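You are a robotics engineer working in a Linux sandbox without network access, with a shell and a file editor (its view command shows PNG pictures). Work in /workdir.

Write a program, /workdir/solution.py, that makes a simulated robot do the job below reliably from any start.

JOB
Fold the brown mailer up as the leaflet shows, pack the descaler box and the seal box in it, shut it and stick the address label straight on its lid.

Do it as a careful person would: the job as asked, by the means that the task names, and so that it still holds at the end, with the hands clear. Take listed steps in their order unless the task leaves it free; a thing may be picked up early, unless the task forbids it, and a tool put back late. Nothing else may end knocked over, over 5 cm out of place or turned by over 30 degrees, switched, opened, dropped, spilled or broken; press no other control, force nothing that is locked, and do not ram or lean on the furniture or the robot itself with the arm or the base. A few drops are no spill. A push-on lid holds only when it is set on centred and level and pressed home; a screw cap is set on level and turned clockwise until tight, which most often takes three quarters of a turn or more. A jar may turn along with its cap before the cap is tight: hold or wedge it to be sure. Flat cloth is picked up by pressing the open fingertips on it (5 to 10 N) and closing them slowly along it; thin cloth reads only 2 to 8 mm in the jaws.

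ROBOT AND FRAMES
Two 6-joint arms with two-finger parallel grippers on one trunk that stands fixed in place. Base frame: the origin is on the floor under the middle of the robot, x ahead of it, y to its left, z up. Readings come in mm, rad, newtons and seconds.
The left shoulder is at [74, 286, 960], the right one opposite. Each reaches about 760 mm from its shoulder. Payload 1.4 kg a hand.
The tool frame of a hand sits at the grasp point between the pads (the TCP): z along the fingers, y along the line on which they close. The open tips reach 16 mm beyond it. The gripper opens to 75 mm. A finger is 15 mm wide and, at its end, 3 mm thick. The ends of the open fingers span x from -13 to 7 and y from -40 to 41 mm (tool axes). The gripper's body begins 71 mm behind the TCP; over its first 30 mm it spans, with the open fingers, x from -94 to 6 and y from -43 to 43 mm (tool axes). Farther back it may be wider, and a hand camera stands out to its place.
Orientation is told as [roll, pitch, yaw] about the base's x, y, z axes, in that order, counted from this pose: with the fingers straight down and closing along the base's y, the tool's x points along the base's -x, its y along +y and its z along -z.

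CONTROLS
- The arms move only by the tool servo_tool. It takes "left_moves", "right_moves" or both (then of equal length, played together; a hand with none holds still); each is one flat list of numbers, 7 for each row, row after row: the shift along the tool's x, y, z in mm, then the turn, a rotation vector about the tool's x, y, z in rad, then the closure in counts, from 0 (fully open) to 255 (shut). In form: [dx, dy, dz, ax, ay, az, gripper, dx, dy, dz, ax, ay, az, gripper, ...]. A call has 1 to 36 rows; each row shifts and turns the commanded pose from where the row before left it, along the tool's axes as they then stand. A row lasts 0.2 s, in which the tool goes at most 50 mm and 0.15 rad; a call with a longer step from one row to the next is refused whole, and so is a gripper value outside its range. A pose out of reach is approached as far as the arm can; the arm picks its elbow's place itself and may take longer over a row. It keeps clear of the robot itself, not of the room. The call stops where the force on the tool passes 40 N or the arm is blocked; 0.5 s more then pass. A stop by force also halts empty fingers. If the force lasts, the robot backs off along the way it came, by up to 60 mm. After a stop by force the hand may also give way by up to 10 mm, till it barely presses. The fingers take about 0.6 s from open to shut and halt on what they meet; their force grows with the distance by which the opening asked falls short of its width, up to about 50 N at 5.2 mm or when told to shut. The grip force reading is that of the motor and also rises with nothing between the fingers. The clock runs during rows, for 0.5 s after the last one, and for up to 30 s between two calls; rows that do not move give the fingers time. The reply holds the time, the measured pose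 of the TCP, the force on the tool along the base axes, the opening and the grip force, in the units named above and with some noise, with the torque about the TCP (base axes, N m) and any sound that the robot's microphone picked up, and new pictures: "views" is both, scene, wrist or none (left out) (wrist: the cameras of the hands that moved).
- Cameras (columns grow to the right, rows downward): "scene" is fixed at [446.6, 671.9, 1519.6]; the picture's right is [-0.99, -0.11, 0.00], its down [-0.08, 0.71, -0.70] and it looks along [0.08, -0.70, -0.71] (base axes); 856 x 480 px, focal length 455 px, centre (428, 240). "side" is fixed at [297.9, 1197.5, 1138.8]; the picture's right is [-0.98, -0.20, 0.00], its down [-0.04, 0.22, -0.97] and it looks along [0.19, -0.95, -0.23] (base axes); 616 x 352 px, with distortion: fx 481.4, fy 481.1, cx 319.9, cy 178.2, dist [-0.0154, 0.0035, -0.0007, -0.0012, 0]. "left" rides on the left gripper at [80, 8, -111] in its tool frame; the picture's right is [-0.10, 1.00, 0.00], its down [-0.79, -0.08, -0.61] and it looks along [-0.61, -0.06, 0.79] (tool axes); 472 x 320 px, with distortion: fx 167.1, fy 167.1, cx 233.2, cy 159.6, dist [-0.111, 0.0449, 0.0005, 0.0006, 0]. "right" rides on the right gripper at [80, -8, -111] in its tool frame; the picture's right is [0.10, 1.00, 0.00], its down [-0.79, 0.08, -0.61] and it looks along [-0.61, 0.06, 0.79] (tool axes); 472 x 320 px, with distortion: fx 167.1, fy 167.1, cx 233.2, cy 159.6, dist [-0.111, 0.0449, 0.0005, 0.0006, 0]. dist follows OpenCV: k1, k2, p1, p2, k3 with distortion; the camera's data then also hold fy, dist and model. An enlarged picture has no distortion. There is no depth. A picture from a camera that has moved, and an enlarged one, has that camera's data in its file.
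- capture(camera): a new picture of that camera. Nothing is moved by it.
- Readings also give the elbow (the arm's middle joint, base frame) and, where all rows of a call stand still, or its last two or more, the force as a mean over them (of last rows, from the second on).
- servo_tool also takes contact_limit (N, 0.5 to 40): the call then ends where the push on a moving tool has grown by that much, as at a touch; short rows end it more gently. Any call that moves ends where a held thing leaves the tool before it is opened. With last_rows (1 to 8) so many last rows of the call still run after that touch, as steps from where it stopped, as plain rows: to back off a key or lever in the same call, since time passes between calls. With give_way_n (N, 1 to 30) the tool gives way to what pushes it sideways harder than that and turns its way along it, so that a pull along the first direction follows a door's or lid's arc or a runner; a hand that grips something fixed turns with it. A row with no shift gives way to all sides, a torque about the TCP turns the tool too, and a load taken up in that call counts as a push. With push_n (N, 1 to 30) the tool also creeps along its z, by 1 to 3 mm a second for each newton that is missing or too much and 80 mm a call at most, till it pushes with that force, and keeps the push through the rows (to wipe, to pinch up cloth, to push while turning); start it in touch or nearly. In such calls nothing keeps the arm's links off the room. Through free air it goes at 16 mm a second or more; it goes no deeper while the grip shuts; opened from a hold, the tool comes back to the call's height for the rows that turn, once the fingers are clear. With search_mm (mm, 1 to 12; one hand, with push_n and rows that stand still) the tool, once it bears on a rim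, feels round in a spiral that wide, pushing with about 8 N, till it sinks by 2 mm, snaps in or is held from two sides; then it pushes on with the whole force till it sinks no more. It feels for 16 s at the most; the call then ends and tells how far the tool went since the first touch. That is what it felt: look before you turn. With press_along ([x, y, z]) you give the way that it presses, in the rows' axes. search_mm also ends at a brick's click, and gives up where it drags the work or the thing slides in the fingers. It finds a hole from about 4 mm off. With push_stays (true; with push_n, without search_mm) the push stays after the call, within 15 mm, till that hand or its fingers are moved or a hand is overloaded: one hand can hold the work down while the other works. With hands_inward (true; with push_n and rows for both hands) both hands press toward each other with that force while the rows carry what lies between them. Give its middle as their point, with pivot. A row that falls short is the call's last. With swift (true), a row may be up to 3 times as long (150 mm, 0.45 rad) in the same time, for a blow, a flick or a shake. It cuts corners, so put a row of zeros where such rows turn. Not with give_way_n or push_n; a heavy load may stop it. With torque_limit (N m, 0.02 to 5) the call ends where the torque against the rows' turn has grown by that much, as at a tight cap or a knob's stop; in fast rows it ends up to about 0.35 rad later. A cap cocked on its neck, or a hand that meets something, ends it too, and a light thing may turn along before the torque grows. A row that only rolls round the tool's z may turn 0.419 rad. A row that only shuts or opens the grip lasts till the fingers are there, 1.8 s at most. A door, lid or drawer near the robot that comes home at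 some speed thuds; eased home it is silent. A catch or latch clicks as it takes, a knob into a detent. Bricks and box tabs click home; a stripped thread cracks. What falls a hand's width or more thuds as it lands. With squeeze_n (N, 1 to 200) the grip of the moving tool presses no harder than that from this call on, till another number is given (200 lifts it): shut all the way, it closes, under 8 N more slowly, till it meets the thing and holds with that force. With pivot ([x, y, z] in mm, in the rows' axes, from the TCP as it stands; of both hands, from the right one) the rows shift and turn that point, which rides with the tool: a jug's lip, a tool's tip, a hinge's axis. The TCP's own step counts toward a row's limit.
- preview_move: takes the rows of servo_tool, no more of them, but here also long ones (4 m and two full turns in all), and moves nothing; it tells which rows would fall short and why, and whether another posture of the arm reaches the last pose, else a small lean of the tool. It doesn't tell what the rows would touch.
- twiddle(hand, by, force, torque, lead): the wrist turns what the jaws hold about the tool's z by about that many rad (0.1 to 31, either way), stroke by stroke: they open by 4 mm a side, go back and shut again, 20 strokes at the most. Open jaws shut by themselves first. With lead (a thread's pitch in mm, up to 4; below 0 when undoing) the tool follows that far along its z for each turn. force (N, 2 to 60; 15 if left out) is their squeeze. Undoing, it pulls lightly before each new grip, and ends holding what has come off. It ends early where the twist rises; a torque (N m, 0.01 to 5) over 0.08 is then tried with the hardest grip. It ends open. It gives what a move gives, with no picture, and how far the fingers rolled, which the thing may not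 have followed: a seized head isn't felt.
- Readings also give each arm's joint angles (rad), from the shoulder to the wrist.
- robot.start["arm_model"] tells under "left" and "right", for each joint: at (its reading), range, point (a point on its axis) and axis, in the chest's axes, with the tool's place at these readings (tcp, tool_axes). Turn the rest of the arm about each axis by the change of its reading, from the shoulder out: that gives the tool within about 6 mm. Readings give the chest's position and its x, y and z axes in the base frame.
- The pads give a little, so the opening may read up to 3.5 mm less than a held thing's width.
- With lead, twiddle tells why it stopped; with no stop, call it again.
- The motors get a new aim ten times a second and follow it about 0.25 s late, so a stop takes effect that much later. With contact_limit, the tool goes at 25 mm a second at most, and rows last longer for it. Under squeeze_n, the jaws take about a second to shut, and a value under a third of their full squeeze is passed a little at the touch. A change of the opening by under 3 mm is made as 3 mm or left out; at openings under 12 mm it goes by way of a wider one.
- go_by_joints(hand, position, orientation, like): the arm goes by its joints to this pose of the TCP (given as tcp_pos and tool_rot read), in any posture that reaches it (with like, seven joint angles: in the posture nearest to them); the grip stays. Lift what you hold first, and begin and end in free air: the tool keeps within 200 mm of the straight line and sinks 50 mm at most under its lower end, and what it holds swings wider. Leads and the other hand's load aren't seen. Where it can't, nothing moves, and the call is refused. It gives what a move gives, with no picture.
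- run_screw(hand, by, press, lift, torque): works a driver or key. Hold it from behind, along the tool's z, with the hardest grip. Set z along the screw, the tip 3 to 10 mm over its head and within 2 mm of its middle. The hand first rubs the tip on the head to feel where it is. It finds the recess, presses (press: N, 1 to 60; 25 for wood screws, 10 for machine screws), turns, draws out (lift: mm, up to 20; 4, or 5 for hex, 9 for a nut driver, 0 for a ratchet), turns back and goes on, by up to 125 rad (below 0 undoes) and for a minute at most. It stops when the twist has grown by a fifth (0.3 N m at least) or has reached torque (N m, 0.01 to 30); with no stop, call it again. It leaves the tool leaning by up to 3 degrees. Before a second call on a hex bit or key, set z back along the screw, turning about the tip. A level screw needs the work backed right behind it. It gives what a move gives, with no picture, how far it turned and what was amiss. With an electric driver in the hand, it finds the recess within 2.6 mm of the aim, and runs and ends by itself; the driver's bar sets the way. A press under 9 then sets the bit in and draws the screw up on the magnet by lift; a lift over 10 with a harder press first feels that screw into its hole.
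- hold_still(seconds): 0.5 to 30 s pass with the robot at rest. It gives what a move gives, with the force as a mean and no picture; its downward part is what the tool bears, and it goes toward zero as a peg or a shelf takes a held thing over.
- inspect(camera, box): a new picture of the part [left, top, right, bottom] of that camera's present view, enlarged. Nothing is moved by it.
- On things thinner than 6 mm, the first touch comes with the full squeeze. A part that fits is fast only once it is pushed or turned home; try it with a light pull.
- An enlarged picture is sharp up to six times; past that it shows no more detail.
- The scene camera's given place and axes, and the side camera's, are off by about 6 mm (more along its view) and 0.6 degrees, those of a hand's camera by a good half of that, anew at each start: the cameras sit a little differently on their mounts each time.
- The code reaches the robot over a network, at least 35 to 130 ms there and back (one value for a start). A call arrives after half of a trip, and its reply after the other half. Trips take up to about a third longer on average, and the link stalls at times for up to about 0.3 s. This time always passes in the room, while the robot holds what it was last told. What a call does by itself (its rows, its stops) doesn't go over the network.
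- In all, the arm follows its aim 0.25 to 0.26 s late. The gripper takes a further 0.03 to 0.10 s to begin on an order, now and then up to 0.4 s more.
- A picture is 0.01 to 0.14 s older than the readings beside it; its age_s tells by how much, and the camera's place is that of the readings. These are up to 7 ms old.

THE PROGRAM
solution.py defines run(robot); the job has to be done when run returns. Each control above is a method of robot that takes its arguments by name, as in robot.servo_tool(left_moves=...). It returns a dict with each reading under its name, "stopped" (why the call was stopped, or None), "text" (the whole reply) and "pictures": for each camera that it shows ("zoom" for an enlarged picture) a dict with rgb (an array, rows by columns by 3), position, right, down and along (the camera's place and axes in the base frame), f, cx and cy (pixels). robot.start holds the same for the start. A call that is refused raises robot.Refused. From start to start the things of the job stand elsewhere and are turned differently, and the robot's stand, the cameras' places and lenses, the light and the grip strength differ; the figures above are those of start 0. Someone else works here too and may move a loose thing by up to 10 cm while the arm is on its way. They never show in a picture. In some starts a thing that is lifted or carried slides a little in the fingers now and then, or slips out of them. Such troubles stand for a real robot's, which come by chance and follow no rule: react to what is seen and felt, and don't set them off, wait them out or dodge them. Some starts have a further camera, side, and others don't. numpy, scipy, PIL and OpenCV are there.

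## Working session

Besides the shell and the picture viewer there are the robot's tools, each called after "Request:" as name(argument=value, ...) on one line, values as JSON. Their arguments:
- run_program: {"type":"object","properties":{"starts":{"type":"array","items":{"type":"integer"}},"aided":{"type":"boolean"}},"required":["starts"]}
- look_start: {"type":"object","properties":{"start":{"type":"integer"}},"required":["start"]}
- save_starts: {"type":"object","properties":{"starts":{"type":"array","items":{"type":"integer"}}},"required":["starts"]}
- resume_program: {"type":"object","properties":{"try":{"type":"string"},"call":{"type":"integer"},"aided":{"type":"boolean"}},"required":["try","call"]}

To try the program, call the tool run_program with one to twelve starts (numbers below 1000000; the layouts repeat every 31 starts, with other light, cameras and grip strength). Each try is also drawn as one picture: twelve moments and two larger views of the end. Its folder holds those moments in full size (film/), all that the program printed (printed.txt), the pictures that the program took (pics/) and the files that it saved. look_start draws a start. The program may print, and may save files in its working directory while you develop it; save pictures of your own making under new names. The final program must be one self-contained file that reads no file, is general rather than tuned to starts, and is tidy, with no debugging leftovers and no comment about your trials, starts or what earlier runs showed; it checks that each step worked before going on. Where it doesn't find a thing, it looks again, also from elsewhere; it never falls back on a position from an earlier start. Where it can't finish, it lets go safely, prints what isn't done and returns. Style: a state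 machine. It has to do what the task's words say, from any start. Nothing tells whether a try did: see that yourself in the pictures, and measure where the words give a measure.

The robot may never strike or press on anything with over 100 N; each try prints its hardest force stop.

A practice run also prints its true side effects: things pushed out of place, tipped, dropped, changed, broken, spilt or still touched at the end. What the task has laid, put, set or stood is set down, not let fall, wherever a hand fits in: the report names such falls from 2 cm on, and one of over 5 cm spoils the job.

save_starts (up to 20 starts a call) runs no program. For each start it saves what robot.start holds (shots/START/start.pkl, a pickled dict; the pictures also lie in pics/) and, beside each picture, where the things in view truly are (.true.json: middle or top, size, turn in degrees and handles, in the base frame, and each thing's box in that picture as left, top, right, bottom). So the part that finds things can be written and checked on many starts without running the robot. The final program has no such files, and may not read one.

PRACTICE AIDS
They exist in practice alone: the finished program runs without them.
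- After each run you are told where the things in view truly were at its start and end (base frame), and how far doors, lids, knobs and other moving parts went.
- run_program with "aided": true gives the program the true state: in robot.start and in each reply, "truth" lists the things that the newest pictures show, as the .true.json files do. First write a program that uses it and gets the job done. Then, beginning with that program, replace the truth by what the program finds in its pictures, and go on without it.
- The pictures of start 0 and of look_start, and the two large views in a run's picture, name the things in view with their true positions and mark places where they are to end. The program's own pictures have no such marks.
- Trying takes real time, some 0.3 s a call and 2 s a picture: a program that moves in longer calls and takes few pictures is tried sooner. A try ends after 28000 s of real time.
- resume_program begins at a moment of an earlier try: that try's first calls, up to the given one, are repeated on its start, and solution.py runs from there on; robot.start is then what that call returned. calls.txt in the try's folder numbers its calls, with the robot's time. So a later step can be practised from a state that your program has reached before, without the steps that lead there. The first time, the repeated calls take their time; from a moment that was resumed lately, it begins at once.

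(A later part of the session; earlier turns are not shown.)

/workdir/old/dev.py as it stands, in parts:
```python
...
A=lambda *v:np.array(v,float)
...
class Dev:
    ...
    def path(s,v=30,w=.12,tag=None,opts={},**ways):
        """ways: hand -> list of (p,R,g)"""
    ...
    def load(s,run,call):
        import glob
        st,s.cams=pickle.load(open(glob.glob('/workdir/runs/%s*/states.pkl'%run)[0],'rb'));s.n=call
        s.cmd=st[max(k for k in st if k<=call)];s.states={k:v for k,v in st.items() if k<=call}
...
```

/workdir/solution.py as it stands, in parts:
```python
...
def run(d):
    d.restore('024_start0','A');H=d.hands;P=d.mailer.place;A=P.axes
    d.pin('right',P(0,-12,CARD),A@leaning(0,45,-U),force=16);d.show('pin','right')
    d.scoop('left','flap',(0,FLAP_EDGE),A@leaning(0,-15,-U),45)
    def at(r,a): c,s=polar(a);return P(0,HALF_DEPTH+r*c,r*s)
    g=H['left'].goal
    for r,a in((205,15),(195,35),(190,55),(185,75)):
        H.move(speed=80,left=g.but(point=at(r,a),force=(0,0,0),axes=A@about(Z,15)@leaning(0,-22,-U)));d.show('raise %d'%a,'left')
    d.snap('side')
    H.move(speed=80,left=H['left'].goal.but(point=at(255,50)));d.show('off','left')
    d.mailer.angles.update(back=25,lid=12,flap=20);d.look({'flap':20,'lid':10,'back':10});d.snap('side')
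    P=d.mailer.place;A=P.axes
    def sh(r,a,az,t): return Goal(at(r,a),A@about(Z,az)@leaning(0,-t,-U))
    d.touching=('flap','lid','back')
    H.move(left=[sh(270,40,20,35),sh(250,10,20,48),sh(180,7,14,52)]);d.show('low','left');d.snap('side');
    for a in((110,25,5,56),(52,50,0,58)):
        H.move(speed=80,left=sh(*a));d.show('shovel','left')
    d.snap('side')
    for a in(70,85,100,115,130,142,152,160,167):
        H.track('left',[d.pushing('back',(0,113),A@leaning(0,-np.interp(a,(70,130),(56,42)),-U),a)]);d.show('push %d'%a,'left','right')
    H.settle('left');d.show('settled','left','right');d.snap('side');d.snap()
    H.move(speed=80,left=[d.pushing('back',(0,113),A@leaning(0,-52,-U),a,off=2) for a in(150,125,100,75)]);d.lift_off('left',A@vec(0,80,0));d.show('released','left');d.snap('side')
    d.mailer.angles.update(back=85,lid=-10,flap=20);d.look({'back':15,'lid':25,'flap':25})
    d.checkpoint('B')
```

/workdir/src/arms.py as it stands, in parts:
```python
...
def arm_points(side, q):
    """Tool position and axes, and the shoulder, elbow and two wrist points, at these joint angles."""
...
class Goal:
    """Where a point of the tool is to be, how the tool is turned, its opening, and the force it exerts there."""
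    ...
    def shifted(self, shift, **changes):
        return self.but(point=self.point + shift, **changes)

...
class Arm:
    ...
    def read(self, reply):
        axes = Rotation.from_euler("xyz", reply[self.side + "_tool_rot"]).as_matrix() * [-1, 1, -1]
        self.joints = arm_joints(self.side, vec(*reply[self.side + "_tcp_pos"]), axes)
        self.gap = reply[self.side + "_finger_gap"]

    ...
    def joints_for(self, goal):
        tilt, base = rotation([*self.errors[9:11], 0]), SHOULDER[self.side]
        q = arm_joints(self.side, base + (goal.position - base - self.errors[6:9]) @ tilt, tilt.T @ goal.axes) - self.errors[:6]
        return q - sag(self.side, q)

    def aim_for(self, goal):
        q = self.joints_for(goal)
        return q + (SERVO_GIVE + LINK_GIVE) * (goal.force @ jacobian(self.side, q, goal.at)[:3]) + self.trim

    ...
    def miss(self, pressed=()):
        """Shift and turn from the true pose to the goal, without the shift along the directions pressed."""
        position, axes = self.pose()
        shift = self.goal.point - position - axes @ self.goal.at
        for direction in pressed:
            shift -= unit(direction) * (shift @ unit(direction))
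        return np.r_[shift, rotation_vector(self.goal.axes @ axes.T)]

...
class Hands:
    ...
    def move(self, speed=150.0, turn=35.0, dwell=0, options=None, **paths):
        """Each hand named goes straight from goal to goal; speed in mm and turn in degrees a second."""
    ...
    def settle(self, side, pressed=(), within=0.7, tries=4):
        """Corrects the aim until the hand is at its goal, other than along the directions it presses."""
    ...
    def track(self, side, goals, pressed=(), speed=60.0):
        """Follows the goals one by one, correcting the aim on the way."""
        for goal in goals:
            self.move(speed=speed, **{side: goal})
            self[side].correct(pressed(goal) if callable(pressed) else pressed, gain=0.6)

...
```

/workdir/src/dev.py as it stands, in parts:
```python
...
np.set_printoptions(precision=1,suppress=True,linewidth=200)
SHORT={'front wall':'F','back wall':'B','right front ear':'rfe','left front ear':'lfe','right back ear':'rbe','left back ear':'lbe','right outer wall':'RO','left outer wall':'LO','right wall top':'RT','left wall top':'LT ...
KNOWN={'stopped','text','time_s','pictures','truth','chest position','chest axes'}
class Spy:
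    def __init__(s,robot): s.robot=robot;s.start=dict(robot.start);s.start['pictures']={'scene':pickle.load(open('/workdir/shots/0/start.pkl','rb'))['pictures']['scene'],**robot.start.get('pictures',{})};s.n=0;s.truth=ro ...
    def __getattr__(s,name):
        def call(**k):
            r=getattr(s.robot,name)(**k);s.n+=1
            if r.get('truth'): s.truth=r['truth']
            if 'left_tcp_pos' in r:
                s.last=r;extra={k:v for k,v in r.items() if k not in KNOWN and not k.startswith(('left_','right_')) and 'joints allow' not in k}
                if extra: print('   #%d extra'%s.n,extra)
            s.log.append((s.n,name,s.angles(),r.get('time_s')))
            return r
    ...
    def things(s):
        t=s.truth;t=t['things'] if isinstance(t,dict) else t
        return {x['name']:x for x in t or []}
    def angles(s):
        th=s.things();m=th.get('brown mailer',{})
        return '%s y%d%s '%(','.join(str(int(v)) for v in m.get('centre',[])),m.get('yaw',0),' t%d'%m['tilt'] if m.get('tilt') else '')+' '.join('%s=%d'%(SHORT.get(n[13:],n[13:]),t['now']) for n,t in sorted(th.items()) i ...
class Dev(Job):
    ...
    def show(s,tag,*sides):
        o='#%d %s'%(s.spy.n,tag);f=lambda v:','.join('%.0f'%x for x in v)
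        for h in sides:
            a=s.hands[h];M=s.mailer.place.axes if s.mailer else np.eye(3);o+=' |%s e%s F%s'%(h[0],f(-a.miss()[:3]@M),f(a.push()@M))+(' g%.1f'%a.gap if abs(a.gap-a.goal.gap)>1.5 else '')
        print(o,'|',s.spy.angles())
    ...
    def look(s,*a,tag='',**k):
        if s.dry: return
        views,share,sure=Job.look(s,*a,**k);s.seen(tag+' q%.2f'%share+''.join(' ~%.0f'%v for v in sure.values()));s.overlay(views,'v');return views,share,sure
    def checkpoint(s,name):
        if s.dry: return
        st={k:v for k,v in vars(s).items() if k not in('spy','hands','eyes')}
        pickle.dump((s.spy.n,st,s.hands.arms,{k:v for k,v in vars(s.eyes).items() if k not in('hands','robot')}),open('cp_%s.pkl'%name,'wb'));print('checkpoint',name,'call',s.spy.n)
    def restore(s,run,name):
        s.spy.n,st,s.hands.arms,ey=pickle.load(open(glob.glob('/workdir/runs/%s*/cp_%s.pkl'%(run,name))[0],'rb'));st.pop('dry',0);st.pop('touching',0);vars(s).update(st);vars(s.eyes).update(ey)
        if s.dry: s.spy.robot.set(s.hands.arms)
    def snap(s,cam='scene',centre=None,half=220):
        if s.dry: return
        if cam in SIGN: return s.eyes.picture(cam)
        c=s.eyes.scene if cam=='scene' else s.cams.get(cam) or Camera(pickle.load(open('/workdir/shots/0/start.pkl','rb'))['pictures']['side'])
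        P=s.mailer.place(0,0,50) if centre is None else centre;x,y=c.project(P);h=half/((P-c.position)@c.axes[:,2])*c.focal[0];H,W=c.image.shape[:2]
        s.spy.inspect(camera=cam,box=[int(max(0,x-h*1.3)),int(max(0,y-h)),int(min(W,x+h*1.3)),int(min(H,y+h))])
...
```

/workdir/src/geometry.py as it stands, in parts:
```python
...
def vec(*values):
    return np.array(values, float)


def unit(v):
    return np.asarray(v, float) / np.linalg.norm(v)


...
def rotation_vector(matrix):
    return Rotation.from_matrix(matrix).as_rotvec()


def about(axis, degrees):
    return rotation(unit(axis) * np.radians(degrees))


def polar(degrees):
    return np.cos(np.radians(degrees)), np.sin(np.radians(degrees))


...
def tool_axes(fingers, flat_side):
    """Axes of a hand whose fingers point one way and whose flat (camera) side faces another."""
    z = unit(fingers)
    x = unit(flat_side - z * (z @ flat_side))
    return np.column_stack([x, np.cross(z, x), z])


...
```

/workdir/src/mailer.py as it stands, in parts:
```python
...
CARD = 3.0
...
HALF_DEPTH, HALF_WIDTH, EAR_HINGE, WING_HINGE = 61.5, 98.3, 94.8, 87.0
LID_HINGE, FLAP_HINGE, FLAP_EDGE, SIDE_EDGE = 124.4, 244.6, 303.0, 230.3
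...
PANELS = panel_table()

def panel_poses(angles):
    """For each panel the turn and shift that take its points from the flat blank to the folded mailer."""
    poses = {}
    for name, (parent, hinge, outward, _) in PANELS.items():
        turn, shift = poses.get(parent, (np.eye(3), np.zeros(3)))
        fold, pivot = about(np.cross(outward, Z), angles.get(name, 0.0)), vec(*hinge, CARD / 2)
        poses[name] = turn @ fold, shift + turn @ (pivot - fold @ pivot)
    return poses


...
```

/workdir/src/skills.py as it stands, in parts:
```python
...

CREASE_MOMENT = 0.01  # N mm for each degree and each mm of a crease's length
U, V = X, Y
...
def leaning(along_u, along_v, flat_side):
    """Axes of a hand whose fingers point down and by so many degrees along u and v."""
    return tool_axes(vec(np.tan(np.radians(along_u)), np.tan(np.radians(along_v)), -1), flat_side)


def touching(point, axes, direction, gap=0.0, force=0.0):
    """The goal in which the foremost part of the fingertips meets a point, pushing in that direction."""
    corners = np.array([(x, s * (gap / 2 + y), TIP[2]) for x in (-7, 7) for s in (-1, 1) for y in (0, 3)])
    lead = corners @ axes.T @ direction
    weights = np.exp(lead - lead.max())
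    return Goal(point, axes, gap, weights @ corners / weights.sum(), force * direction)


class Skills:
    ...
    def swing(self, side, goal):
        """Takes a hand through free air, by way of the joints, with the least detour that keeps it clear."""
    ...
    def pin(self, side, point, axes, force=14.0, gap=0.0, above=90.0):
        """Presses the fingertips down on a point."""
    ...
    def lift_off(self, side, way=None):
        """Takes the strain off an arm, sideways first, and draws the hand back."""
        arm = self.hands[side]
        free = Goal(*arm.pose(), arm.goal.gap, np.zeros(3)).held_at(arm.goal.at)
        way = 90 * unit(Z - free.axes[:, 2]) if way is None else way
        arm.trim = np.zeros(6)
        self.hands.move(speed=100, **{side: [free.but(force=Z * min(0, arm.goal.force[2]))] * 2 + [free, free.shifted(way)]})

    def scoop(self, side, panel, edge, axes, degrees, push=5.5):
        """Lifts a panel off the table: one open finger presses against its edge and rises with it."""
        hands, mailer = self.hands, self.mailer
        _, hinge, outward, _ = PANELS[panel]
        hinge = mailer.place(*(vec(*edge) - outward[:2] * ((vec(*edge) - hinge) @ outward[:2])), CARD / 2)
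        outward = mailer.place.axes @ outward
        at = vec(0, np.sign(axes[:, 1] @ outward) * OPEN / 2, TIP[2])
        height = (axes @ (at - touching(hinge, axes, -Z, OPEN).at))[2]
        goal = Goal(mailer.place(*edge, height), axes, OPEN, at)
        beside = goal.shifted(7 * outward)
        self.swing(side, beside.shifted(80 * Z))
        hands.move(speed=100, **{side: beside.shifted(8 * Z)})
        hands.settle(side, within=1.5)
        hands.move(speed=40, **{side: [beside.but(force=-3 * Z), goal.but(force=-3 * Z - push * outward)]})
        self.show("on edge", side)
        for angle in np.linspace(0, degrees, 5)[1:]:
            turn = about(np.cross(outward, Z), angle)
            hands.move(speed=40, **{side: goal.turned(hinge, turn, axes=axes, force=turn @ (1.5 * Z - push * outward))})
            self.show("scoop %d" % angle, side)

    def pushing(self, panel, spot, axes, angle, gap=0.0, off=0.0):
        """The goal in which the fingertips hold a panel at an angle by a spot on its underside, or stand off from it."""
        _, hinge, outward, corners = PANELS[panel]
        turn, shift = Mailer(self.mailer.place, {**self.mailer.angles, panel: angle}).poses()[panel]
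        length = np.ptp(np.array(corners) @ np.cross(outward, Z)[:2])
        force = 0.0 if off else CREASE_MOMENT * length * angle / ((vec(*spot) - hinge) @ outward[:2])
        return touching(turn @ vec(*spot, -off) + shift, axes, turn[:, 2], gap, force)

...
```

Request:
resume_program(try="024_start0", call=133, aided=true)

```text
start 0: the program ran to its end; ended at 250 s after 8 calls; force stops 0; side effects: none; picture: runs/025_start0/film.png
truly, at the start (base frame, mm): brown mailer middle [424.0, 115.0, 741.0], turned -84.0 degrees; descaler box middle [561.0, -416.0, 762.0], turned -17.0 degrees; brown mailer inside top [428.0, 115.0, 743.0], turned -84.0 degrees; seal box middle [586.0, -335.0, 761.0], turned -17.0 degrees; address label middle [616.0, -241.0, 827.0], turned -17.0 degrees; brown mailer right front ear middle [345.0, -16.0, 741.0], turned to -0.0 degrees (shut 90.0, open 0.0); brown mailer front wall middle [332.0, 106.0, 741.0], turned to 0.0 degrees (shut 90.0, open 0.0); brown mailer right outer wall middle [437.0, -15.0, 741.0], turned to 0.0 degrees (shut 90.0, open 0.0); brown mailer right wall top middle [440.0, -49.0, 741.0], turned to 0.0 degrees (shut 90.0, open 0.0); brown mailer left front ear middle [321.0, 228.0, 741.0], turned to -0.0 degrees (shut 90.0, open 0.0); brown mailer right inner wall middle [443.0, -84.0, 741.0], turned to 0.0 degrees (shut 90.0, open 0.0); brown mailer left outer wall middle [412.0, 244.0, 741.0], turned to 0.0 degrees (shut 90.0, open 0.0); brown mailer right back ear middle [527.0, 2.0, 741.0], turned to 0.0 degrees (shut 90.0, open 0.0); brown mailer back wall middle [517.0, 124.0, 741.0], turned to -0.0 degrees (shut 90.0, open 0.0); brown mailer left wall top middle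 [408.0, 279.0, 741.0], turned to 0.0 degrees (shut 90.0, open 0.0); brown mailer left inner wall middle [405.0, 313.0, 741.0], turned to 0.0 degrees (shut 90.0, open 0.0)
truly, at the end (base frame, mm): brown mailer middle [399.0, 236.0, 742.0], turned 9.0 degrees; descaler box middle [561.0, -416.0, 762.0], turned -17.0 degrees; brown mailer inside top [399.0, 240.0, 743.0], turned 9.0 degrees; seal box middle [586.0, -335.0, 761.0], turned -17.0 degrees; address label middle [616.0, -241.0, 827.0], turned -17.0 degrees; brown mailer front wall middle [413.0, 144.0, 742.0], turned to 0.0 degrees (shut 90.0, open 0.0); brown mailer back wall middle [385.0, 328.0, 742.0], turned to -0.0 degrees (shut 90.0, open 0.0); brown mailer left outer wall middle [271.0, 216.0, 742.0], turned to 0.0 degrees (shut 90.0, open 0.0); brown mailer left front ear middle [292.0, 127.0, 742.0], turned to 0.0 degrees (shut 90.0, open 0.0); brown mailer right outer wall middle [528.0, 255.0, 742.0], turned to 0.0 degrees (shut 90.0, open 0.0); brown mailer right front ear middle [534.0, 163.0, 742.0], turned to 0.0 degrees (shut 90.0, open 0.0); brown mailer left wall top middle [236.0, 211.0, 742.0], turned to -0.0 degrees (shut 90.0, open 0.0); brown mailer left back ear middle [265.0, 308.0, 742.0], turned to 0.0 degrees (shut 90.0, open 0.0); brown mailer right wall top middle [562.0, 260.0, 742.0], turned to -0.0 degrees (shut 90.0, open 0.0); brown mailer right back ear middle [507.0, 345.0, 742.0], turned to 0.0 degrees (shut 90.0, open 0.0); brown mailer left inner wall middle [202.0, 206.0, 742.0], turned to 0.0 degrees (shut 90.0, open 0.0)
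truly, parts that move: brown mailer right front ear turns from 90 (shut) to 0 (open) degrees: -0 at the start, -0 to -0 on the way, 0 at the end; brown mailer front wall turns from 90 (shut) to 0 (open) degrees: 0 at the start, 0 to 0 on the way, 0 at the end; brown mailer right outer wall turns from 90 (shut) to 0 (open) degrees: 0 at the start, 0 to 0 on the way, 0 at the end; brown mailer right wall top turns from 90 (shut) to 0 (open) degrees: 0 at the start, 0 to 0 on the way, -0 at the end; brown mailer left front ear turns from 90 (shut) to 0 (open) degrees: -0 at the start, -0 to -0 on the way, 0 at the end; brown mailer right inner wall turns from 90 (shut) to 0 (open) degrees: 0 at the start, 0 to 0 on the way, 0 at the end; brown mailer left outer wall turns from 90 (shut) to 0 (open) degrees: 0 at the start, 0 to 0.6 on the way, 0 at the end; brown mailer right back ear turns from 90 (shut) to 0 (open) degrees: 0 at the start, 0 to 0 on the way, 0 at the end
   #140 extra {'stops so far': 1, 'stopped in row 15 (right hand)': 'the arm was blocked; the commanded pose is now the measured one'}
TROUBLE a move was cut short: stopped in row 15 (right hand): the arm was blocked; the commanded pose is now the measured one ['File "solution.py", line 6, in run', 'File "/workdir/src/skills.py", line 76, in pin']
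#140 trouble |l e-0,-2,-2 F0,0,1 |r e0,0,0 F0,0,0 | 399,236,742 y9
```

```bash
cd /workdir && tail -n 4 runs/025_start0/calls.txt | cut -c1-600; cat > /tmp/r.py <<'EOF'
import sys; sys.path.insert(0,'/workdir/src')
from dev import *
n,st,arms,ey=pickle.load(open('/workdir/runs/024_start0/cp_A.pkl','rb'));P=st['mailer'].place;A=P.axes;a=arms['right']
for name,ax in (('lat45',A@leaning(0,45,-U)),('lat30',A@leaning(0,30,-U)),('out',tool_axes(1.1*unit(vec(340,535,0))-Z,np.cross(unit(vec(340,535,0)),Z)))):
  for F in (6,16):
    g=touching(P(0,-12,3),ax,-Z,0,F);q=a.joints_for(g);t=a.aim_for(g);p0,r0,_=arm_points('right',q);p1,r1,_=arm_points('right',t)
    print(name,F,np.degrees(q),np.degrees(t-q),p1-p0,np.degrees(np.linalg.norm(rotation_vector(r0.T@r1))))
EOF
python3 /tmp/r.py; grep -l blocked runs/*/printed.txt
```

```text
138 244.9 s servo_tool
139 246.0 s servo_tool
140 250.1 s servo_tool
141 250.2 s inspect
lat45 6 [ 45.7  81.5  35.6  28.4 125.8  49.2] [ 0.   2.7  1.5  3.4 -4.3 -1.2] [ -9.4 -23.3 -48. ] 8.167286180452018
lat45 16 [ 45.7  81.5  35.6  28.4 125.8  49.2] [  0.    7.1   4.    9.1 -11.4  -3.3] [ -32.3  -71.6 -119.9] 21.907244781956123
lat30 6 [ 48.6  88.1  14.1  54.2 114.   46.2] [ 0.   2.6  1.4  2.4 -3.6 -0.9] [ -7.4 -22.8 -40.5] 7.073998311140077
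lat30 16 [ 48.6  88.1  14.1  54.2 114.   46.2] [ 0.   6.9  3.7  6.3 -9.7 -2.4] [ -24.3  -67.2 -100.9] 18.952895360654544
out 6 [ 62.6  59.8  86.6 -17.6  87.8 -84.6] [0.  2.7 1.7 7.3 1.2 1.3] [-22.8 -36.2 -60.1] 11.815468821103678
out 16 [ 62.6  59.8  86.6 -17.6  87.8 -84.6] [ 0.   7.3  4.5 19.5  3.3  3.4] [ -69.1 -112.  -140.2] 31.560300375510852
runs/025_start0/printed.txt
```

```bash
cd /workdir && python3 - <<'EOF'
s=open('solution.py').read()
s=s.replace("force=16);d.show('pin','right')","force=10);H.move(right=H['right'].goal.but(force=A@vec(0,1.5,-10)));d.show('pin','right')").replace("-15,-U),45)","-15,-U),45,push=4)")
s+='''    g=H['right'].goal
    for F in(12,13,14,15,16,17,18):
        H.move(right=g.but(force=-F*Z));a=H['right'];p0,r0,_=arm_points('right',a.joints);p1,r1,_=arm_points('right',a.aim);print(F,np.linalg.norm(p1-p0),np.degrees(np.linalg.norm(rotation_vector(r0.T@r1))))
'''
open('solution.py','w').write(s)
EOF
```

```text
(no output)
```

Request:
resume_program(try="024_start0", call=133, aided=true)

```text
start 0: the program ran to its end; ended at 305 s after 62 calls; force stops 0; side effects: none; picture: runs/026_start0/film.png
truly, at the start (base frame, mm): brown mailer middle [424.0, 115.0, 741.0], turned -84.0 degrees; descaler box middle [561.0, -416.0, 762.0], turned -17.0 degrees; brown mailer inside top [428.0, 115.0, 743.0], turned -84.0 degrees; seal box middle [586.0, -335.0, 761.0], turned -17.0 degrees; address label middle [616.0, -241.0, 827.0], turned -17.0 degrees; brown mailer right front ear middle [345.0, -16.0, 741.0], turned to -0.0 degrees (shut 90.0, open 0.0); brown mailer front wall middle [332.0, 106.0, 741.0], turned to 0.0 degrees (shut 90.0, open 0.0); brown mailer right outer wall middle [437.0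, -15.0, 741.0], turned to 0.0 degrees (shut 90.0, open 0.0); brown mailer right wall top middle [440.0, -49.0, 741.0], turned to 0.0 degrees (shut 90.0, open 0.0); brown mailer left front ear middle [321.0, 228.0, 741.0], turned to -0.0 degrees (shut 90.0, open 0.0); brown mailer right inner wall middle [443.0, -84.0, 741.0], turned to 0.0 degrees (shut 90.0, open 0.0); brown mailer left outer wall middle [412.0, 244.0, 741.0], turned to 0.0 degrees (shut 90.0, open 0.0); brown mailer right back ear middle [527.0, 2.0, 741.0], turned to 0.0 degrees (shut 90.0, open 0.0); brown mailer back wall middle [517.0, 124.0, 741.0], turned to -0.0 degrees (shut 90.0, open 0.0); brown mailer left wall top middle [408.0, 279.0, 741.0], turned to 0.0 degrees (shut 90.0, open 0.0); brown mailer left inner wall middle [405.0, 313.0, 741.0], turned to 0.0 degrees (shut 90.0, open 0.0)
truly, at the end (base frame, mm): brown mailer middle [399.0, 235.0, 742.0], turned 8.0 degrees; descaler box middle [561.0, -416.0, 762.0], turned -17.0 degrees; brown mailer inside top [399.0, 239.0, 743.0], turned 8.0 degrees; seal box middle [586.0, -335.0, 761.0], turned -17.0 degrees; address label middle [616.0, -241.0, 827.0], turned -17.0 degrees; brown mailer front wall middle [413.0, 143.0, 742.0], turned to 0.0 degrees (shut 90.0, open 0.0); brown mailer lid middle [372.0, 418.0, 742.0], turned to 0.2 degrees (shut 90.0, open 0.0); brown mailer back wall middle [386.0, 327.0, 742.0], turned to -0.0 degrees (shut 90.0, open 0.0); brown mailer left outer wall middle [271.0, 216.0, 742.0], turned to 0.0 degrees (shut 90.0, open 0.0); brown mailer tuck flap middle [360.0, 504.0, 742.0], turned to 0.6 degrees (shut 90.0, open 0.0); brown mailer right lid wing middle [482.0, 435.0, 742.0], turned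 to 0.0 degrees (shut 90.0, open 0.0); brown mailer left front ear middle [292.0, 127.0, 742.0], turned to 0.0 degrees (shut 90.0, open 0.0); brown mailer right outer wall middle [528.0, 254.0, 742.0], turned to 0.0 degrees (shut 90.0, open 0.0); brown mailer left lid wing middle [263.0, 403.0, 742.0], turned to -0.0 degrees (shut 90.0, open 0.0); brown mailer right front ear middle [534.0, 162.0, 742.0], turned to 0.0 degrees (shut 90.0, open 0.0); brown mailer right back ear middle [507.0, 344.0, 742.0], turned to 0.0 degrees (shut 90.0, open 0.0)
truly, parts that move: brown mailer right front ear turns from 90 (shut) to 0 (open) degrees: -0 at the start, -0 to -0 on the way, 0 at the end; brown mailer front wall turns from 90 (shut) to 0 (open) degrees: 0 at the start, 0 to 0 on the way, 0 at the end; brown mailer right outer wall turns from 90 (shut) to 0 (open) degrees: 0 at the start, 0 to 0 on the way, 0 at the end; brown mailer right wall top turns from 90 (shut) to 0 (open) degrees: 0 at the start, 0 to 0 on the way, -0 at the end; brown mailer left front ear turns from 90 (shut) to 0 (open) degrees: -0 at the start, -0 to -0 on the way, 0 at the end; brown mailer right inner wall turns from 90 (shut) to 0 (open) degrees: 0 at the start, 0 to 0 on the way, 0 at the end; brown mailer left outer wall turns from 90 (shut) to 0 (open) degrees: 0 at the start, 0 to 0 on the way, 0 at the end; brown mailer right back ear turns from 90 (shut) to 0 (open) degrees: 0 at the start, 0 to 0 on the way, 0 at the end
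#141 pin |r e-5,-0,1 F0,2,-11 | 399,236,741 y9 
#148 on edge |l e4,-1,1 F-1,-3,-3 | 399,236,741 y9 
#149 scoop 11 |l e4,0,1 F-1,-3,1 | 399,236,741 y9 B=1 LID=1
#150 scoop 22 |l e4,2,-2 F-1,-4,1 | 399,236,741 y9 B=2 LID=2
#151 scoop 33 |l e4,6,-3 F-0,-4,1 | 399,236,741 y9 B=3 LID=4
#152 scoop 45 |l e4,12,-4 F0,-5,0 | 399,236,741 y9 B=4 LID=5 tuck flap=1
#153 raise 15 |l e4,38,-0 F1,-5,0 | 399,235,741 y9 B=6 LID=7 tuck flap=2
#154 raise 35 |l e1,3,0 F0,-0,1 | 399,235,741 y8 
#155 raise 55 |l e1,5,-0 F-0,-0,1 | 399,235,741 y8 
#156 raise 75 |l e1,5,-1 F0,0,1 | 399,235,741 y8 
#158 off |l e2,0,2 F-0,0,0 | 399,235,741 y8 
   seen  q0.96 ~5 ~4 ~2 [401.3 232.1] 7.8 lid=2 flap=-2
#163 low |l e-0,7,-0 F1,-1,-1 | 399,235,741 y8 
#165 shovel |l e2,1,-1 F0,1,1 | 399,235,741 y8 
#166 shovel |l e1,2,1 F0,0,0 | 399,235,741 y8 
#168 push 70 |l e-2,-7,8 F1,0,0 |r e-5,-1,1 F0,3,-11 | 399,235,741 y8 
#169 push 85 |l e1,-5,5 F0,0,-0 |r e-5,-1,1 F0,3,-11 | 399,235,741 y8 
#170 push 100 |l e2,-2,-2 F-0,1,0 |r e-5,-1,1 F0,3,-11 | 399,235,741 y8 
#171 push 115 |l e1,-1,-5 F0,1,1 |r e-5,-1,1 F0,3,-11 | 399,235,741 y8 
#172 push 130 |l e2,4,-5 F0,0,-0 |r e-5,-1,1 F0,3,-11 | 399,235,741 y8 
#173 push 142 |l e4,7,-2 F0,-1,-2 |r e-5,-1,1 F0,3,-11 | 399,235,741 y8 
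#174 push 152 |l e1,6,-5 F0,-1,-1 |r e-5,-1,1 F0,3,-11 | 399,235,741 y8 
#175 push 160 |l e-0,7,-7 F1,-1,-1 |r e-5,-1,1 F0,3,-11 | 399,235,741 y8 
#176 push 167 |l e1,6,-5 F0,-1,-1 |r e-5,-1,1 F0,3,-11 | 399,235,741 y8 
#180 settled |l e-1,0,1 F0,1,1 |r e-5,-1,1 F0,3,-11 | 399,235,741 y8 
#184 released |l e2,-3,2 F0,1,0 | 399,235,741 y8 
   seen  q0.85 ~2 ~2 ~4 [401.2 231.9] 7.8 back=-2 lid=4 flap=-3
checkpoint B call 188
12 103.71964725399668 14.856123261751128
13 112.47949852139158 16.232853396405886
14 120.06929398711806 17.37472594091145
15 129.10159289921714 18.883153505668968
16 136.37842046676965 20.1911609951269
   #194 extra {'stops so far': 1, 'stopped in row 1 (right hand)': 'the arm was blocked; the commanded pose is now the measured one'}
TROUBLE a move was cut short: stopped in row 1 (right hand): the arm was blocked; the commanded pose is now the measured one ['File "solution.py", line 30, in run']
#194 trouble |l e2,-3,3 F-0,1,0 |r e0,0,0 F0,0,0 | 399,235,742 y8
```

```bash
cd /workdir && python3 - <<'EOF'
s=open('src/skills.py').read()
i=s.index('        for angle in np.linspace(0, degrees, 5)');j=s.index('    def pushing(')
s=s[:i]+'''        for angle in np.linspace(0, degrees, 8)[1:]:
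            turn = about(np.cross(outward, Z), angle)
            point = hinge + turn @ (goal.point - hinge) * (1 - curl * angle / degrees)
            hands.move(speed=60, **{side: goal.but(point=point, force=turn @ (1.0 * Z - push * outward))})
            self.show("scoop %d" % angle, side)

'''+s[j:]
s=s.replace("degrees, push=5.5)","degrees, push=4.0, curl=0.0)")
open('src/skills.py','w').write(s)
s=open('solution.py').read()
i=s.index("    d.scoop(");j=s.index("    d.mailer.angles.update(back=25")
s=s[:i]+'''    d.scoop('left','back',(0,FLAP_EDGE),A@leaning(0,-15,-U),70,curl=.15)
    def at(r,a): c,s=polar(a);return P(0,HALF_DEPTH+r*c,r*s)
    d.snap('side')
    H.move(speed=80,left=H['left'].goal.but(point=at(255,45),force=(0,0,0)));d.show('off','left')
'''+s[j:s.index("    g=H['right'].goal\n")]
s=s.replace("    d.touching=(","    if not d.dry and d.mailer.angles['back']<8: return\n    d.touching=(")
open('solution.py','w').write(s)
EOF
python3 mock.py 0
```

```text
MOCK run 18 {'left right wing': -13, 'left left wing': -7}
MOCK run 21 {'left left wing': -3, 'left right wing': -14}
MOCK run 21 {'left right wing': -6}
MOCK run 21 {'arms': 4}
MOCK run 23 {'left right wing': -6}
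MOCK lift_off 84 {'left right wing': -14}
mock done
```

Request:
resume_program(try="024_start0", call=133, aided=true)

```text
start 0: the program ran to its end; ended at 270 s after 25 calls; force stops 0; side effects: sp box is still touched; picture: runs/027_start0/film.png
truly, at the start (base frame, mm): brown mailer middle [424.0, 115.0, 741.0], turned -84.0 degrees; descaler box middle [561.0, -416.0, 762.0], turned -17.0 degrees; brown mailer inside top [428.0, 115.0, 743.0], turned -84.0 degrees; seal box middle [586.0, -335.0, 761.0], turned -17.0 degrees; address label middle [616.0, -241.0, 827.0], turned -17.0 degrees; brown mailer right front ear middle [345.0, -16.0, 741.0], turned to -0.0 degrees (shut 90.0, open 0.0); brown mailer front wall middle [332.0, 106.0, 741.0], turned to 0.0 degrees (shut 90.0, open 0.0); brown mailer right outer wall middle [437.0, -15.0, 741.0], turned to 0.0 degrees (shut 90.0, open 0.0); brown mailer right wall top middle [440.0, -49.0, 741.0], turned to 0.0 degrees (shut 90.0, open 0.0); brown mailer left front ear middle [321.0, 228.0, 741.0], turned to -0.0 degrees (shut 90.0, open 0.0); brown mailer right inner wall middle [443.0, -84.0, 741.0], turned to 0.0 degrees (shut 90.0, open 0.0); brown mailer left outer wall middle [412.0, 244.0, 741.0], turned to 0.0 degrees (shut 90.0, open 0.0); brown mailer right back ear middle [527.0, 2.0, 741.0], turned to 0.0 degrees (shut 90.0, open 0.0); brown mailer back wall middle [517.0, 124.0, 741.0], turned to -0.0 degrees (shut 90.0, open 0.0); brown mailer left wall top middle [408.0, 279.0, 741.0], turned to 0.0 degrees (shut 90.0, open 0.0); brown mailer left inner wall middle [405.0, 313.0, 741.0], turned to 0.0 degrees (shut 90.0, open 0.0)
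truly, at the end (base frame, mm): brown mailer middle [399.0, 235.0, 741.0], turned 9.0 degrees; descaler box middle [561.0, -416.0, 762.0], turned -17.0 degrees; brown mailer inside top [399.0, 239.0, 743.0], turned 9.0 degrees; seal box middle [586.0, -335.0, 761.0], turned -17.0 degrees; address label middle [616.0, -241.0, 827.0], turned -17.0 degrees; brown mailer front wall middle [413.0, 144.0, 742.0], turned to 0.0 degrees (shut 90.0, open 0.0); brown mailer back wall middle [385.0, 327.0, 741.0], turned to -0.0 degrees (shut 90.0, open 0.0); brown mailer left outer wall middle [271.0, 216.0, 742.0], turned to 0.0 degrees (shut 90.0, open 0.0); brown mailer right outer wall middle [528.0, 255.0, 742.0], turned to 0.0 degrees (shut 90.0, open 0.0); brown mailer left front ear middle [292.0, 126.0, 742.0], turned to 0.0 degrees (shut 90.0, open 0.0); brown mailer right front ear middle [534.0, 163.0, 742.0], turned to 0.0 degrees (shut 90.0, open 0.0); brown mailer left wall top middle [236.0, 211.0, 742.0], turned to -0.0 degrees (shut 90.0, open 0.0); brown mailer left back ear middle [265.0, 308.0, 742.0], turned to 0.0 degrees (shut 90.0, open 0.0); brown mailer right wall top middle [562.0, 260.0, 742.0], turned to -0.0 degrees (shut 90.0, open 0.0); brown mailer right back ear middle [507.0, 344.0, 742.0], turned to 0.0 degrees (shut 90.0, open 0.0); brown mailer left inner wall middle [202.0, 206.0, 742.0], turned to 0.0 degrees (shut 90.0, open 0.0)
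truly, parts that move: brown mailer right front ear turns from 90 (shut) to 0 (open) degrees: -0 at the start, -0 to -0 on the way, 0 at the end; brown mailer front wall turns from 90 (shut) to 0 (open) degrees: 0 at the start, 0 to 0 on the way, 0 at the end; brown mailer right outer wall turns from 90 (shut) to 0 (open) degrees: 0 at the start, 0 to 0 on the way, 0 at the end; brown mailer right wall top turns from 90 (shut) to 0 (open) degrees: 0 at the start, 0 to 0 on the way, -0 at the end; brown mailer left front ear turns from 90 (shut) to 0 (open) degrees: -0 at the start, -0 to -0 on the way, 0 at the end; brown mailer right inner wall turns from 90 (shut) to 0 (open) degrees: 0 at the start, 0 to 0 on the way, 0 at the end; brown mailer left outer wall turns from 90 (shut) to 0 (open) degrees: 0 at the start, 0 to 0 on the way, 0 at the end; brown mailer right back ear turns from 90 (shut) to 0 (open) degrees: 0 at the start, 0 to 0 on the way, 0 at the end
#138 pin |r e-3,0,1 F0,2,-10 | 399,236,741 y9 
#145 on edge |l e3,2,1 F-1,-3,-3 | 399,236,741 y9 
#146 scoop 10 |l e3,4,-1 F-1,-4,1 | 399,235,741 y9 B=4 LID=5 tuck flap=1
#147 scoop 20 |l e3,8,-1 F-1,-4,1 | 399,235,741 y9 B=9 LID=11 tuck flap=4
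#148 scoop 30 |l e-7,-20,-3 F0,-0,1 | 399,235,741 y9 
#149 scoop 40 |l e-4,-20,-5 F0,-0,1 | 399,235,741 y9 
#150 scoop 50 |l e-2,-14,-7 F0,-0,1 | 399,235,741 y9 
#151 scoop 60 |l e3,-14,-8 F0,0,1 | 399,235,741 y9 
#152 scoop 70 |l e2,-9,-9 F0,0,1 | 399,235,741 y9 
#154 off |l e0,-1,2 F-0,0,-1 | 399,235,741 y9 
   seen  q0.97 ~5 ~4 ~2 [401.4 232.2] 8.0 flap=-4
```

```bash
cd /workdir && cat > solution.py <<'EOF'
import sys; sys.path.insert(0,'/workdir/src')
from dev import *
@experiment
def run(d):
    d.restore('024_start0','A');H=d.hands;P=d.mailer.place;A=P.axes
    d.pin('right',P(0,-12,CARD),A@leaning(0,45,-U),force=13);H.move(right=H['right'].goal.but(force=A@vec(0,2.5,-13)));d.show('pin','right')
    show=d.show
    def trial(lean,push,follow,top=50):
        axes=A@leaning(0,-lean,-U);out=A@V;hinge=P(0,HALF_DEPTH,1.5)
        at=vec(0,np.sign(axes[:,1]@out)*OPEN/2,16);h=(axes@(at-touching(hinge,axes,-Z,OPEN).at))[2]
        goal=Goal(P(0,FLAP_EDGE,max(h,0)),axes,OPEN,at);b=goal.shifted(7*out)
        d.swing('left',b.shifted(60*Z));H.move(speed=100,left=b.shifted(8*Z));H.settle('left',within=1.5)
        H.move(speed=40,left=[b.but(force=-3*Z),goal.but(force=-3*Z-push*out)]);print('TRIAL',lean,push,follow)
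        for a in np.arange(7,top,7):
            T=about(A@U,a);H.move(speed=60,left=goal.but(point=hinge+T@(goal.point-hinge)*(1-a*a/60000),force=T@(1*Z-push*out),axes=about(A@U,a*follow)@axes));show('%d'%a,'left')
            if not d.dry and H['left'].miss()[:3]@(T@out)>10: break
        d.lift_off('left',vec(0,30,40));show('rest')
    trial(4,4,0.0);trial(4,4,1.0);trial(15,6.5,0)
EOF
python3 mock.py 0
```

```text
MOCK lift_off 84 {'left reach': (np.float64(-0.04), '[29. 33. 64. 90. 76. 22.]')}
mock done
```

Request:
resume_program(try="024_start0", call=133, aided=true)

```text
start 0: the program ran to its end; ended at 292 s after 37 calls; force stops 0; side effects: sp box is still touched; sp box flap is still touched; picture: runs/028_start0/film.png
truly, at the start (base frame, mm): brown mailer middle [424.0, 115.0, 741.0], turned -84.0 degrees; descaler box middle [561.0, -416.0, 762.0], turned -17.0 degrees; brown mailer inside top [428.0, 115.0, 743.0], turned -84.0 degrees; seal box middle [586.0, -335.0, 761.0], turned -17.0 degrees; address label middle [616.0, -241.0, 827.0], turned -17.0 degrees; brown mailer right front ear middle [345.0, -16.0, 741.0], turned to -0.0 degrees (shut 90.0, open 0.0); brown mailer front wall middle [332.0, 106.0, 741.0], turned to 0.0 degrees (shut 90.0, open 0.0); brown mailer right outer wall middle [437.0, -15.0, 741.0], turned to 0.0 degrees (shut 90.0, open 0.0); brown mailer right wall top middle [440.0, -49.0, 741.0], turned to 0.0 degrees (shut 90.0, open 0.0); brown mailer left front ear middle [321.0, 228.0, 741.0], turned to -0.0 degrees (shut 90.0, open 0.0); brown mailer right inner wall middle [443.0, -84.0, 741.0], turned to 0.0 degrees (shut 90.0, open 0.0); brown mailer left outer wall middle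 [412.0, 244.0, 741.0], turned to 0.0 degrees (shut 90.0, open 0.0); brown mailer right back ear middle [527.0, 2.0, 741.0], turned to 0.0 degrees (shut 90.0, open 0.0); brown mailer back wall middle [517.0, 124.0, 741.0], turned to -0.0 degrees (shut 90.0, open 0.0); brown mailer left wall top middle [408.0, 279.0, 741.0], turned to 0.0 degrees (shut 90.0, open 0.0); brown mailer left inner wall middle [405.0, 313.0, 741.0], turned to 0.0 degrees (shut 90.0, open 0.0)
truly, at the end (base frame, mm): brown mailer middle [399.0, 235.0, 741.0], turned 9.0 degrees; descaler box middle [561.0, -416.0, 762.0], turned -17.0 degrees; brown mailer inside top [399.0, 239.0, 743.0], turned 9.0 degrees; seal box middle [586.0, -335.0, 761.0], turned -17.0 degrees; address label middle [616.0, -241.0, 827.0], turned -17.0 degrees; brown mailer tuck flap middle [359.0, 494.0, 795.0], turned to 0.8 degrees (shut 90.0, open 0.0); brown mailer front wall middle [413.0, 143.0, 742.0], turned to 0.4 degrees (shut 90.0, open 0.0); brown mailer lid middle [371.0, 413.0, 763.0], turned to 20.8 degrees (shut 90.0, open 0.0); brown mailer back wall middle [385.0, 327.0, 742.0], turned to 0.3 degrees (shut 90.0, open 0.0); brown mailer left outer wall middle [271.0, 215.0, 742.0], turned to 0.0 degrees (shut 90.0, open 0.0); brown mailer right outer wall middle [528.0, 255.0, 742.0], turned to 0.0 degrees (shut 90.0, open 0.0); brown mailer left front ear middle [292.0, 125.0, 742.0], turned to 0.0 degrees (shut 90.0, open 0.0); brown mailer right front ear middle [534.0, 163.0, 742.0], turned to 0.0 degrees (shut 90.0, open 0.0); brown mailer left lid wing middle [262.0, 397.0, 764.0], turned to -0.1 degrees (shut 90.0, open 0.0); brown mailer right lid wing middle [480.0, 431.0, 764.0], turned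 to -0.1 degrees (shut 90.0, open 0.0); brown mailer left wall top middle [236.0, 209.0, 742.0], turned to -0.0 degrees (shut 90.0, open 0.0)
truly, parts that move: brown mailer right front ear turns from 90 (shut) to 0 (open) degrees: -0 at the start, -0 to -0 on the way, 0 at the end; brown mailer front wall turns from 90 (shut) to 0 (open) degrees: 0 at the start, 0 to 0.4 on the way, 0.4 at the end; brown mailer right outer wall turns from 90 (shut) to 0 (open) degrees: 0 at the start, 0 to 0.1 on the way, 0 at the end; brown mailer right wall top turns from 90 (shut) to 0 (open) degrees: 0 at the start, 0 to 0 on the way, -0 at the end; brown mailer left front ear turns from 90 (shut) to 0 (open) degrees: -0 at the start, -0 to -0 on the way, 0 at the end; brown mailer right inner wall turns from 90 (shut) to 0 (open) degrees: 0 at the start, 0 to 0 on the way, 0 at the end; brown mailer left outer wall turns from 90 (shut) to 0 (open) degrees: 0 at the start, 0 to 0 on the way, 0 at the end; brown mailer right back ear turns from 90 (shut) to 0 (open) degrees: 0 at the start, 0 to 0 on the way, 0 at the end
#139 pin |r e-2,-1,1 F-0,2,-13 | 399,235,741 y9 
TRIAL 4 4 0.0
#146 7 |l e0,-1,-4 F-0,-4,1 | 399,235,741 y9 B=3 LID=3
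#147 14 |l e0,-0,-6 F-0,-4,2 | 399,235,741 y9 B=7 LID=6 tuck flap=1
#148 21 |l e0,1,-6 F-0,-4,1 | 399,235,741 y9 B=10 LID=11 tuck flap=3
#149 28 |l e0,1,-4 F-0,-4,0 | 399,235,741 y9 B=13 LID=16 tuck flap=5
#150 35 |l e-5,-19,-10 F1,-1,1 | 399,235,741 y9 LID=1
#151 rest | 399,235,741 y9 
TRIAL 4 4 1.0
#156 7 |l e-1,-2,-5 F-0,-3,1 | 399,235,741 y9 B=1 LID=5 tuck flap=1
#157 14 |l e-2,-1,-6 F-0,-4,1 | 399,235,741 y9 B=5 LID=9 tuck flap=1
#158 21 |l e-1,0,-6 F-0,-4,0 | 399,235,741 y9 B=9 LID=13 tuck flap=3
#159 28 |l e-1,2,-7 F-0,-4,0 | 399,235,741 y9 B=12 LID=17 tuck flap=4
#160 35 |l e-1,1,-7 F-0,-4,-1 | 399,235,741 y9 B=13 LID=26 tuck flap=5
#161 42 |l e-1,0,-8 F-0,-3,-1 | 399,235,741 y9 B=12 LID=37 tuck flap=5
#162 49 |l e-1,-3,-9 F0,-2,-1 | 399,235,741 y9 B=11 LID=48 tuck flap=5
#163 rest | 399,235,741 y9 
TRIAL 15 6.5 0
#169 7 |l e-15,-38,-7 F0,-1,2 | 399,235,741 y9 LID=22
#170 rest | 399,235,741 y9 LID=20
```

```bash
cd /workdir && python3 - <<'EOF'
s=open('src/skills.py').read()
i=s.index('    def scoop(');j=s.index('    def pushing(')
s=s[:i]+'''    def scoop(self, side, panel, edge, axes, degrees, push, gap=OPEN, follow=1.0, curl=0.0):
        """Lifts a panel off the table: the pad of one open finger presses against its edge and rises with it."""
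        hands, place = self.hands, self.mailer.place
        _, hinge, outward, _ = PANELS[panel]
        hinge = place(*(vec(*edge) - outward[:2] * ((vec(*edge) - hinge) @ outward[:2])), CARD / 2)
        outward = place.axes @ outward
        lowest = touching(hinge, axes, -Z, gap).at
        at = vec(lowest[0], np.sign(axes[:, 1] @ outward) * gap / 2, TIP[2])
        goal = Goal(place(*edge, max(0, (axes @ (at - lowest))[2])), axes, gap, at)
        beside = goal.shifted(7 * outward)
        self.swing(side, beside.shifted(60 * unit(Z - axes[:, 2])))
        hands.move(speed=100, **{side: beside.shifted(8 * Z)})
        hands.settle(side, within=1.5)
        hands.move(speed=40, **{side: [beside.but(force=-3 * Z), goal.but(force=-3 * Z - push * outward)]})
        self.show("on edge", side)
        lift, crease = CREASE_MOMENT * crease_length(panel) / np.linalg.norm(goal.point - hinge), np.cross(outward, Z)
        for angle in np.linspace(0, degrees, 7)[1:]:
            turn = about(crease, angle)
            point = hinge + turn @ (goal.point - hinge) * (1 - curl * (angle / degrees) ** 2)
            force = turn @ ((1 + lift * min(1, angle / 15)) * Z - push * outward)
            hands.move(speed=60, **{side: goal.but(point=point, axes=about(crease, follow * angle) @ axes, force=force)})
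            self.show("scoop %d" % angle, side)
        eased = hands[side].goal.but(force=(0, 0, 0))
        hands.move(speed=60, **{side: [eased, eased.shifted(turn @ (25 * outward + 10 * Z))]})

'''+s[j:]
s=s.replace("CREASE_MOMENT = 0.01  # N mm for each degree and each mm of a crease's length","CREASE_MOMENT = 0.9  # N mm for each mm of a crease's length")
s=s.replace('''        length = np.ptp(np.array(corners) @ np.cross(outward, Z)[:2])
        force = 0.0 if off else CREASE_MOMENT * length * angle / (''','''        force = 0.0 if off else CREASE_MOMENT * crease_length(panel) / (''').replace("_, hinge, outward, corners = PANELS[panel]","_, hinge, outward, _ = PANELS[panel]")
open('src/skills.py','w').write(s)
s=open('src/mailer.py').read()
s=s.replace("def panel_poses(",'''def crease_length(panel):
    _, _, outward, corners = PANELS[panel]
    return np.ptp(np.array(corners) @ np.cross(outward, Z)[:2])


def panel_poses(''')
open('src/mailer.py','w').write(s)
s=open('src/dev.py').read()
s=s.replace("if r.get('truth'): s.truth=r['truth']","if r.get('truth'): s.truth=r['truth'];s.known.update(s.things())").replace("s.log=[]","s.log=[];s.known={}")
s=s.replace("""        th=s.things();m=th.get('brown mailer',{})
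""","""        now=s.things();th={**s.known,**now};m=th.get('brown mailer',{})
""").replace("""'%s=%d'%(SHORT.get(n[13:],n[13:]),t['now'])""","""'%s%s%d'%(SHORT.get(n[13:],n[13:]),'=' if n in now else '?',t['now'])""").replace("'lid':'LID',","'lid':'LID','tuck flap':'TF',")
open('src/dev.py','w').write(s)
EOF
cat > solution.py <<'EOF'
import sys; sys.path.insert(0,'/workdir/src')
from dev import *
@experiment
def run(d):
    d.restore('024_start0','A');H=d.hands;P=d.mailer.place;A=P.axes
    d.pin('right',P(0,-12,CARD),A@leaning(0,45,-U),force=11);H.move(right=H['right'].goal.but(force=A@vec(0,1.5,-11)));d.show('pin','right')
    d.scoop('left','back',(0,FLAP_EDGE),A@leaning(0,-7,-U),44,3.5,curl=.04)
    def at(r,a): c,s=polar(a);return P(0,HALF_DEPTH+r*c,r*s)
    d.mailer.angles.update(back=1,lid=18,flap=0);d.look({'flap':10,'lid':15,'back':5});d.snap('side')
    P=d.mailer.place;A=P.axes
    def sh(r,a,az,t): return Goal(at(r,a),A@about(Z,az)@leaning(0,-t,-U))
    d.touching=('flap','lid','back')
    H.move(left=[sh(290,30,20,25),sh(285,8,20,45),sh(215,4,20,52)]);d.show('low','left');d.snap('side');
    for a in((200,20,18,52),(160,35,10,54),(110,48,5,56),(52,58,0,58)):
        H.move(speed=80,left=sh(*a));d.show('shovel','left')
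    d.snap('side')
    for a in(70,85,100,115,130,142,152,160,167):
        H.track('left',[d.pushing('back',(0,113),A@leaning(0,-np.interp(a,(70,130),(56,42)),-U),a)]);d.show('push %d'%a,'left')
    H.settle('left');d.show('settled','left','right');d.snap('side');d.snap()
    H.move(speed=80,left=[d.pushing('back',(0,113),A@leaning(0,-52,-U),a,off=2) for a in(150,125,100,75)]);d.lift_off('left',A@vec(0,80,0));d.show('released','left');d.snap('side')
    d.mailer.angles.update(back=85,lid=-10,flap=0);d.look({'back':15,'lid':25,'flap':15})
    d.checkpoint('B')
EOF
python3 mock.py 0
```

```text
MOCK run 13 {'left reach': (np.float64(-0.06), '[57. 75. 40. 91. 51. 38.]')}
MOCK run 18 {'arms': 4}
mock done
```

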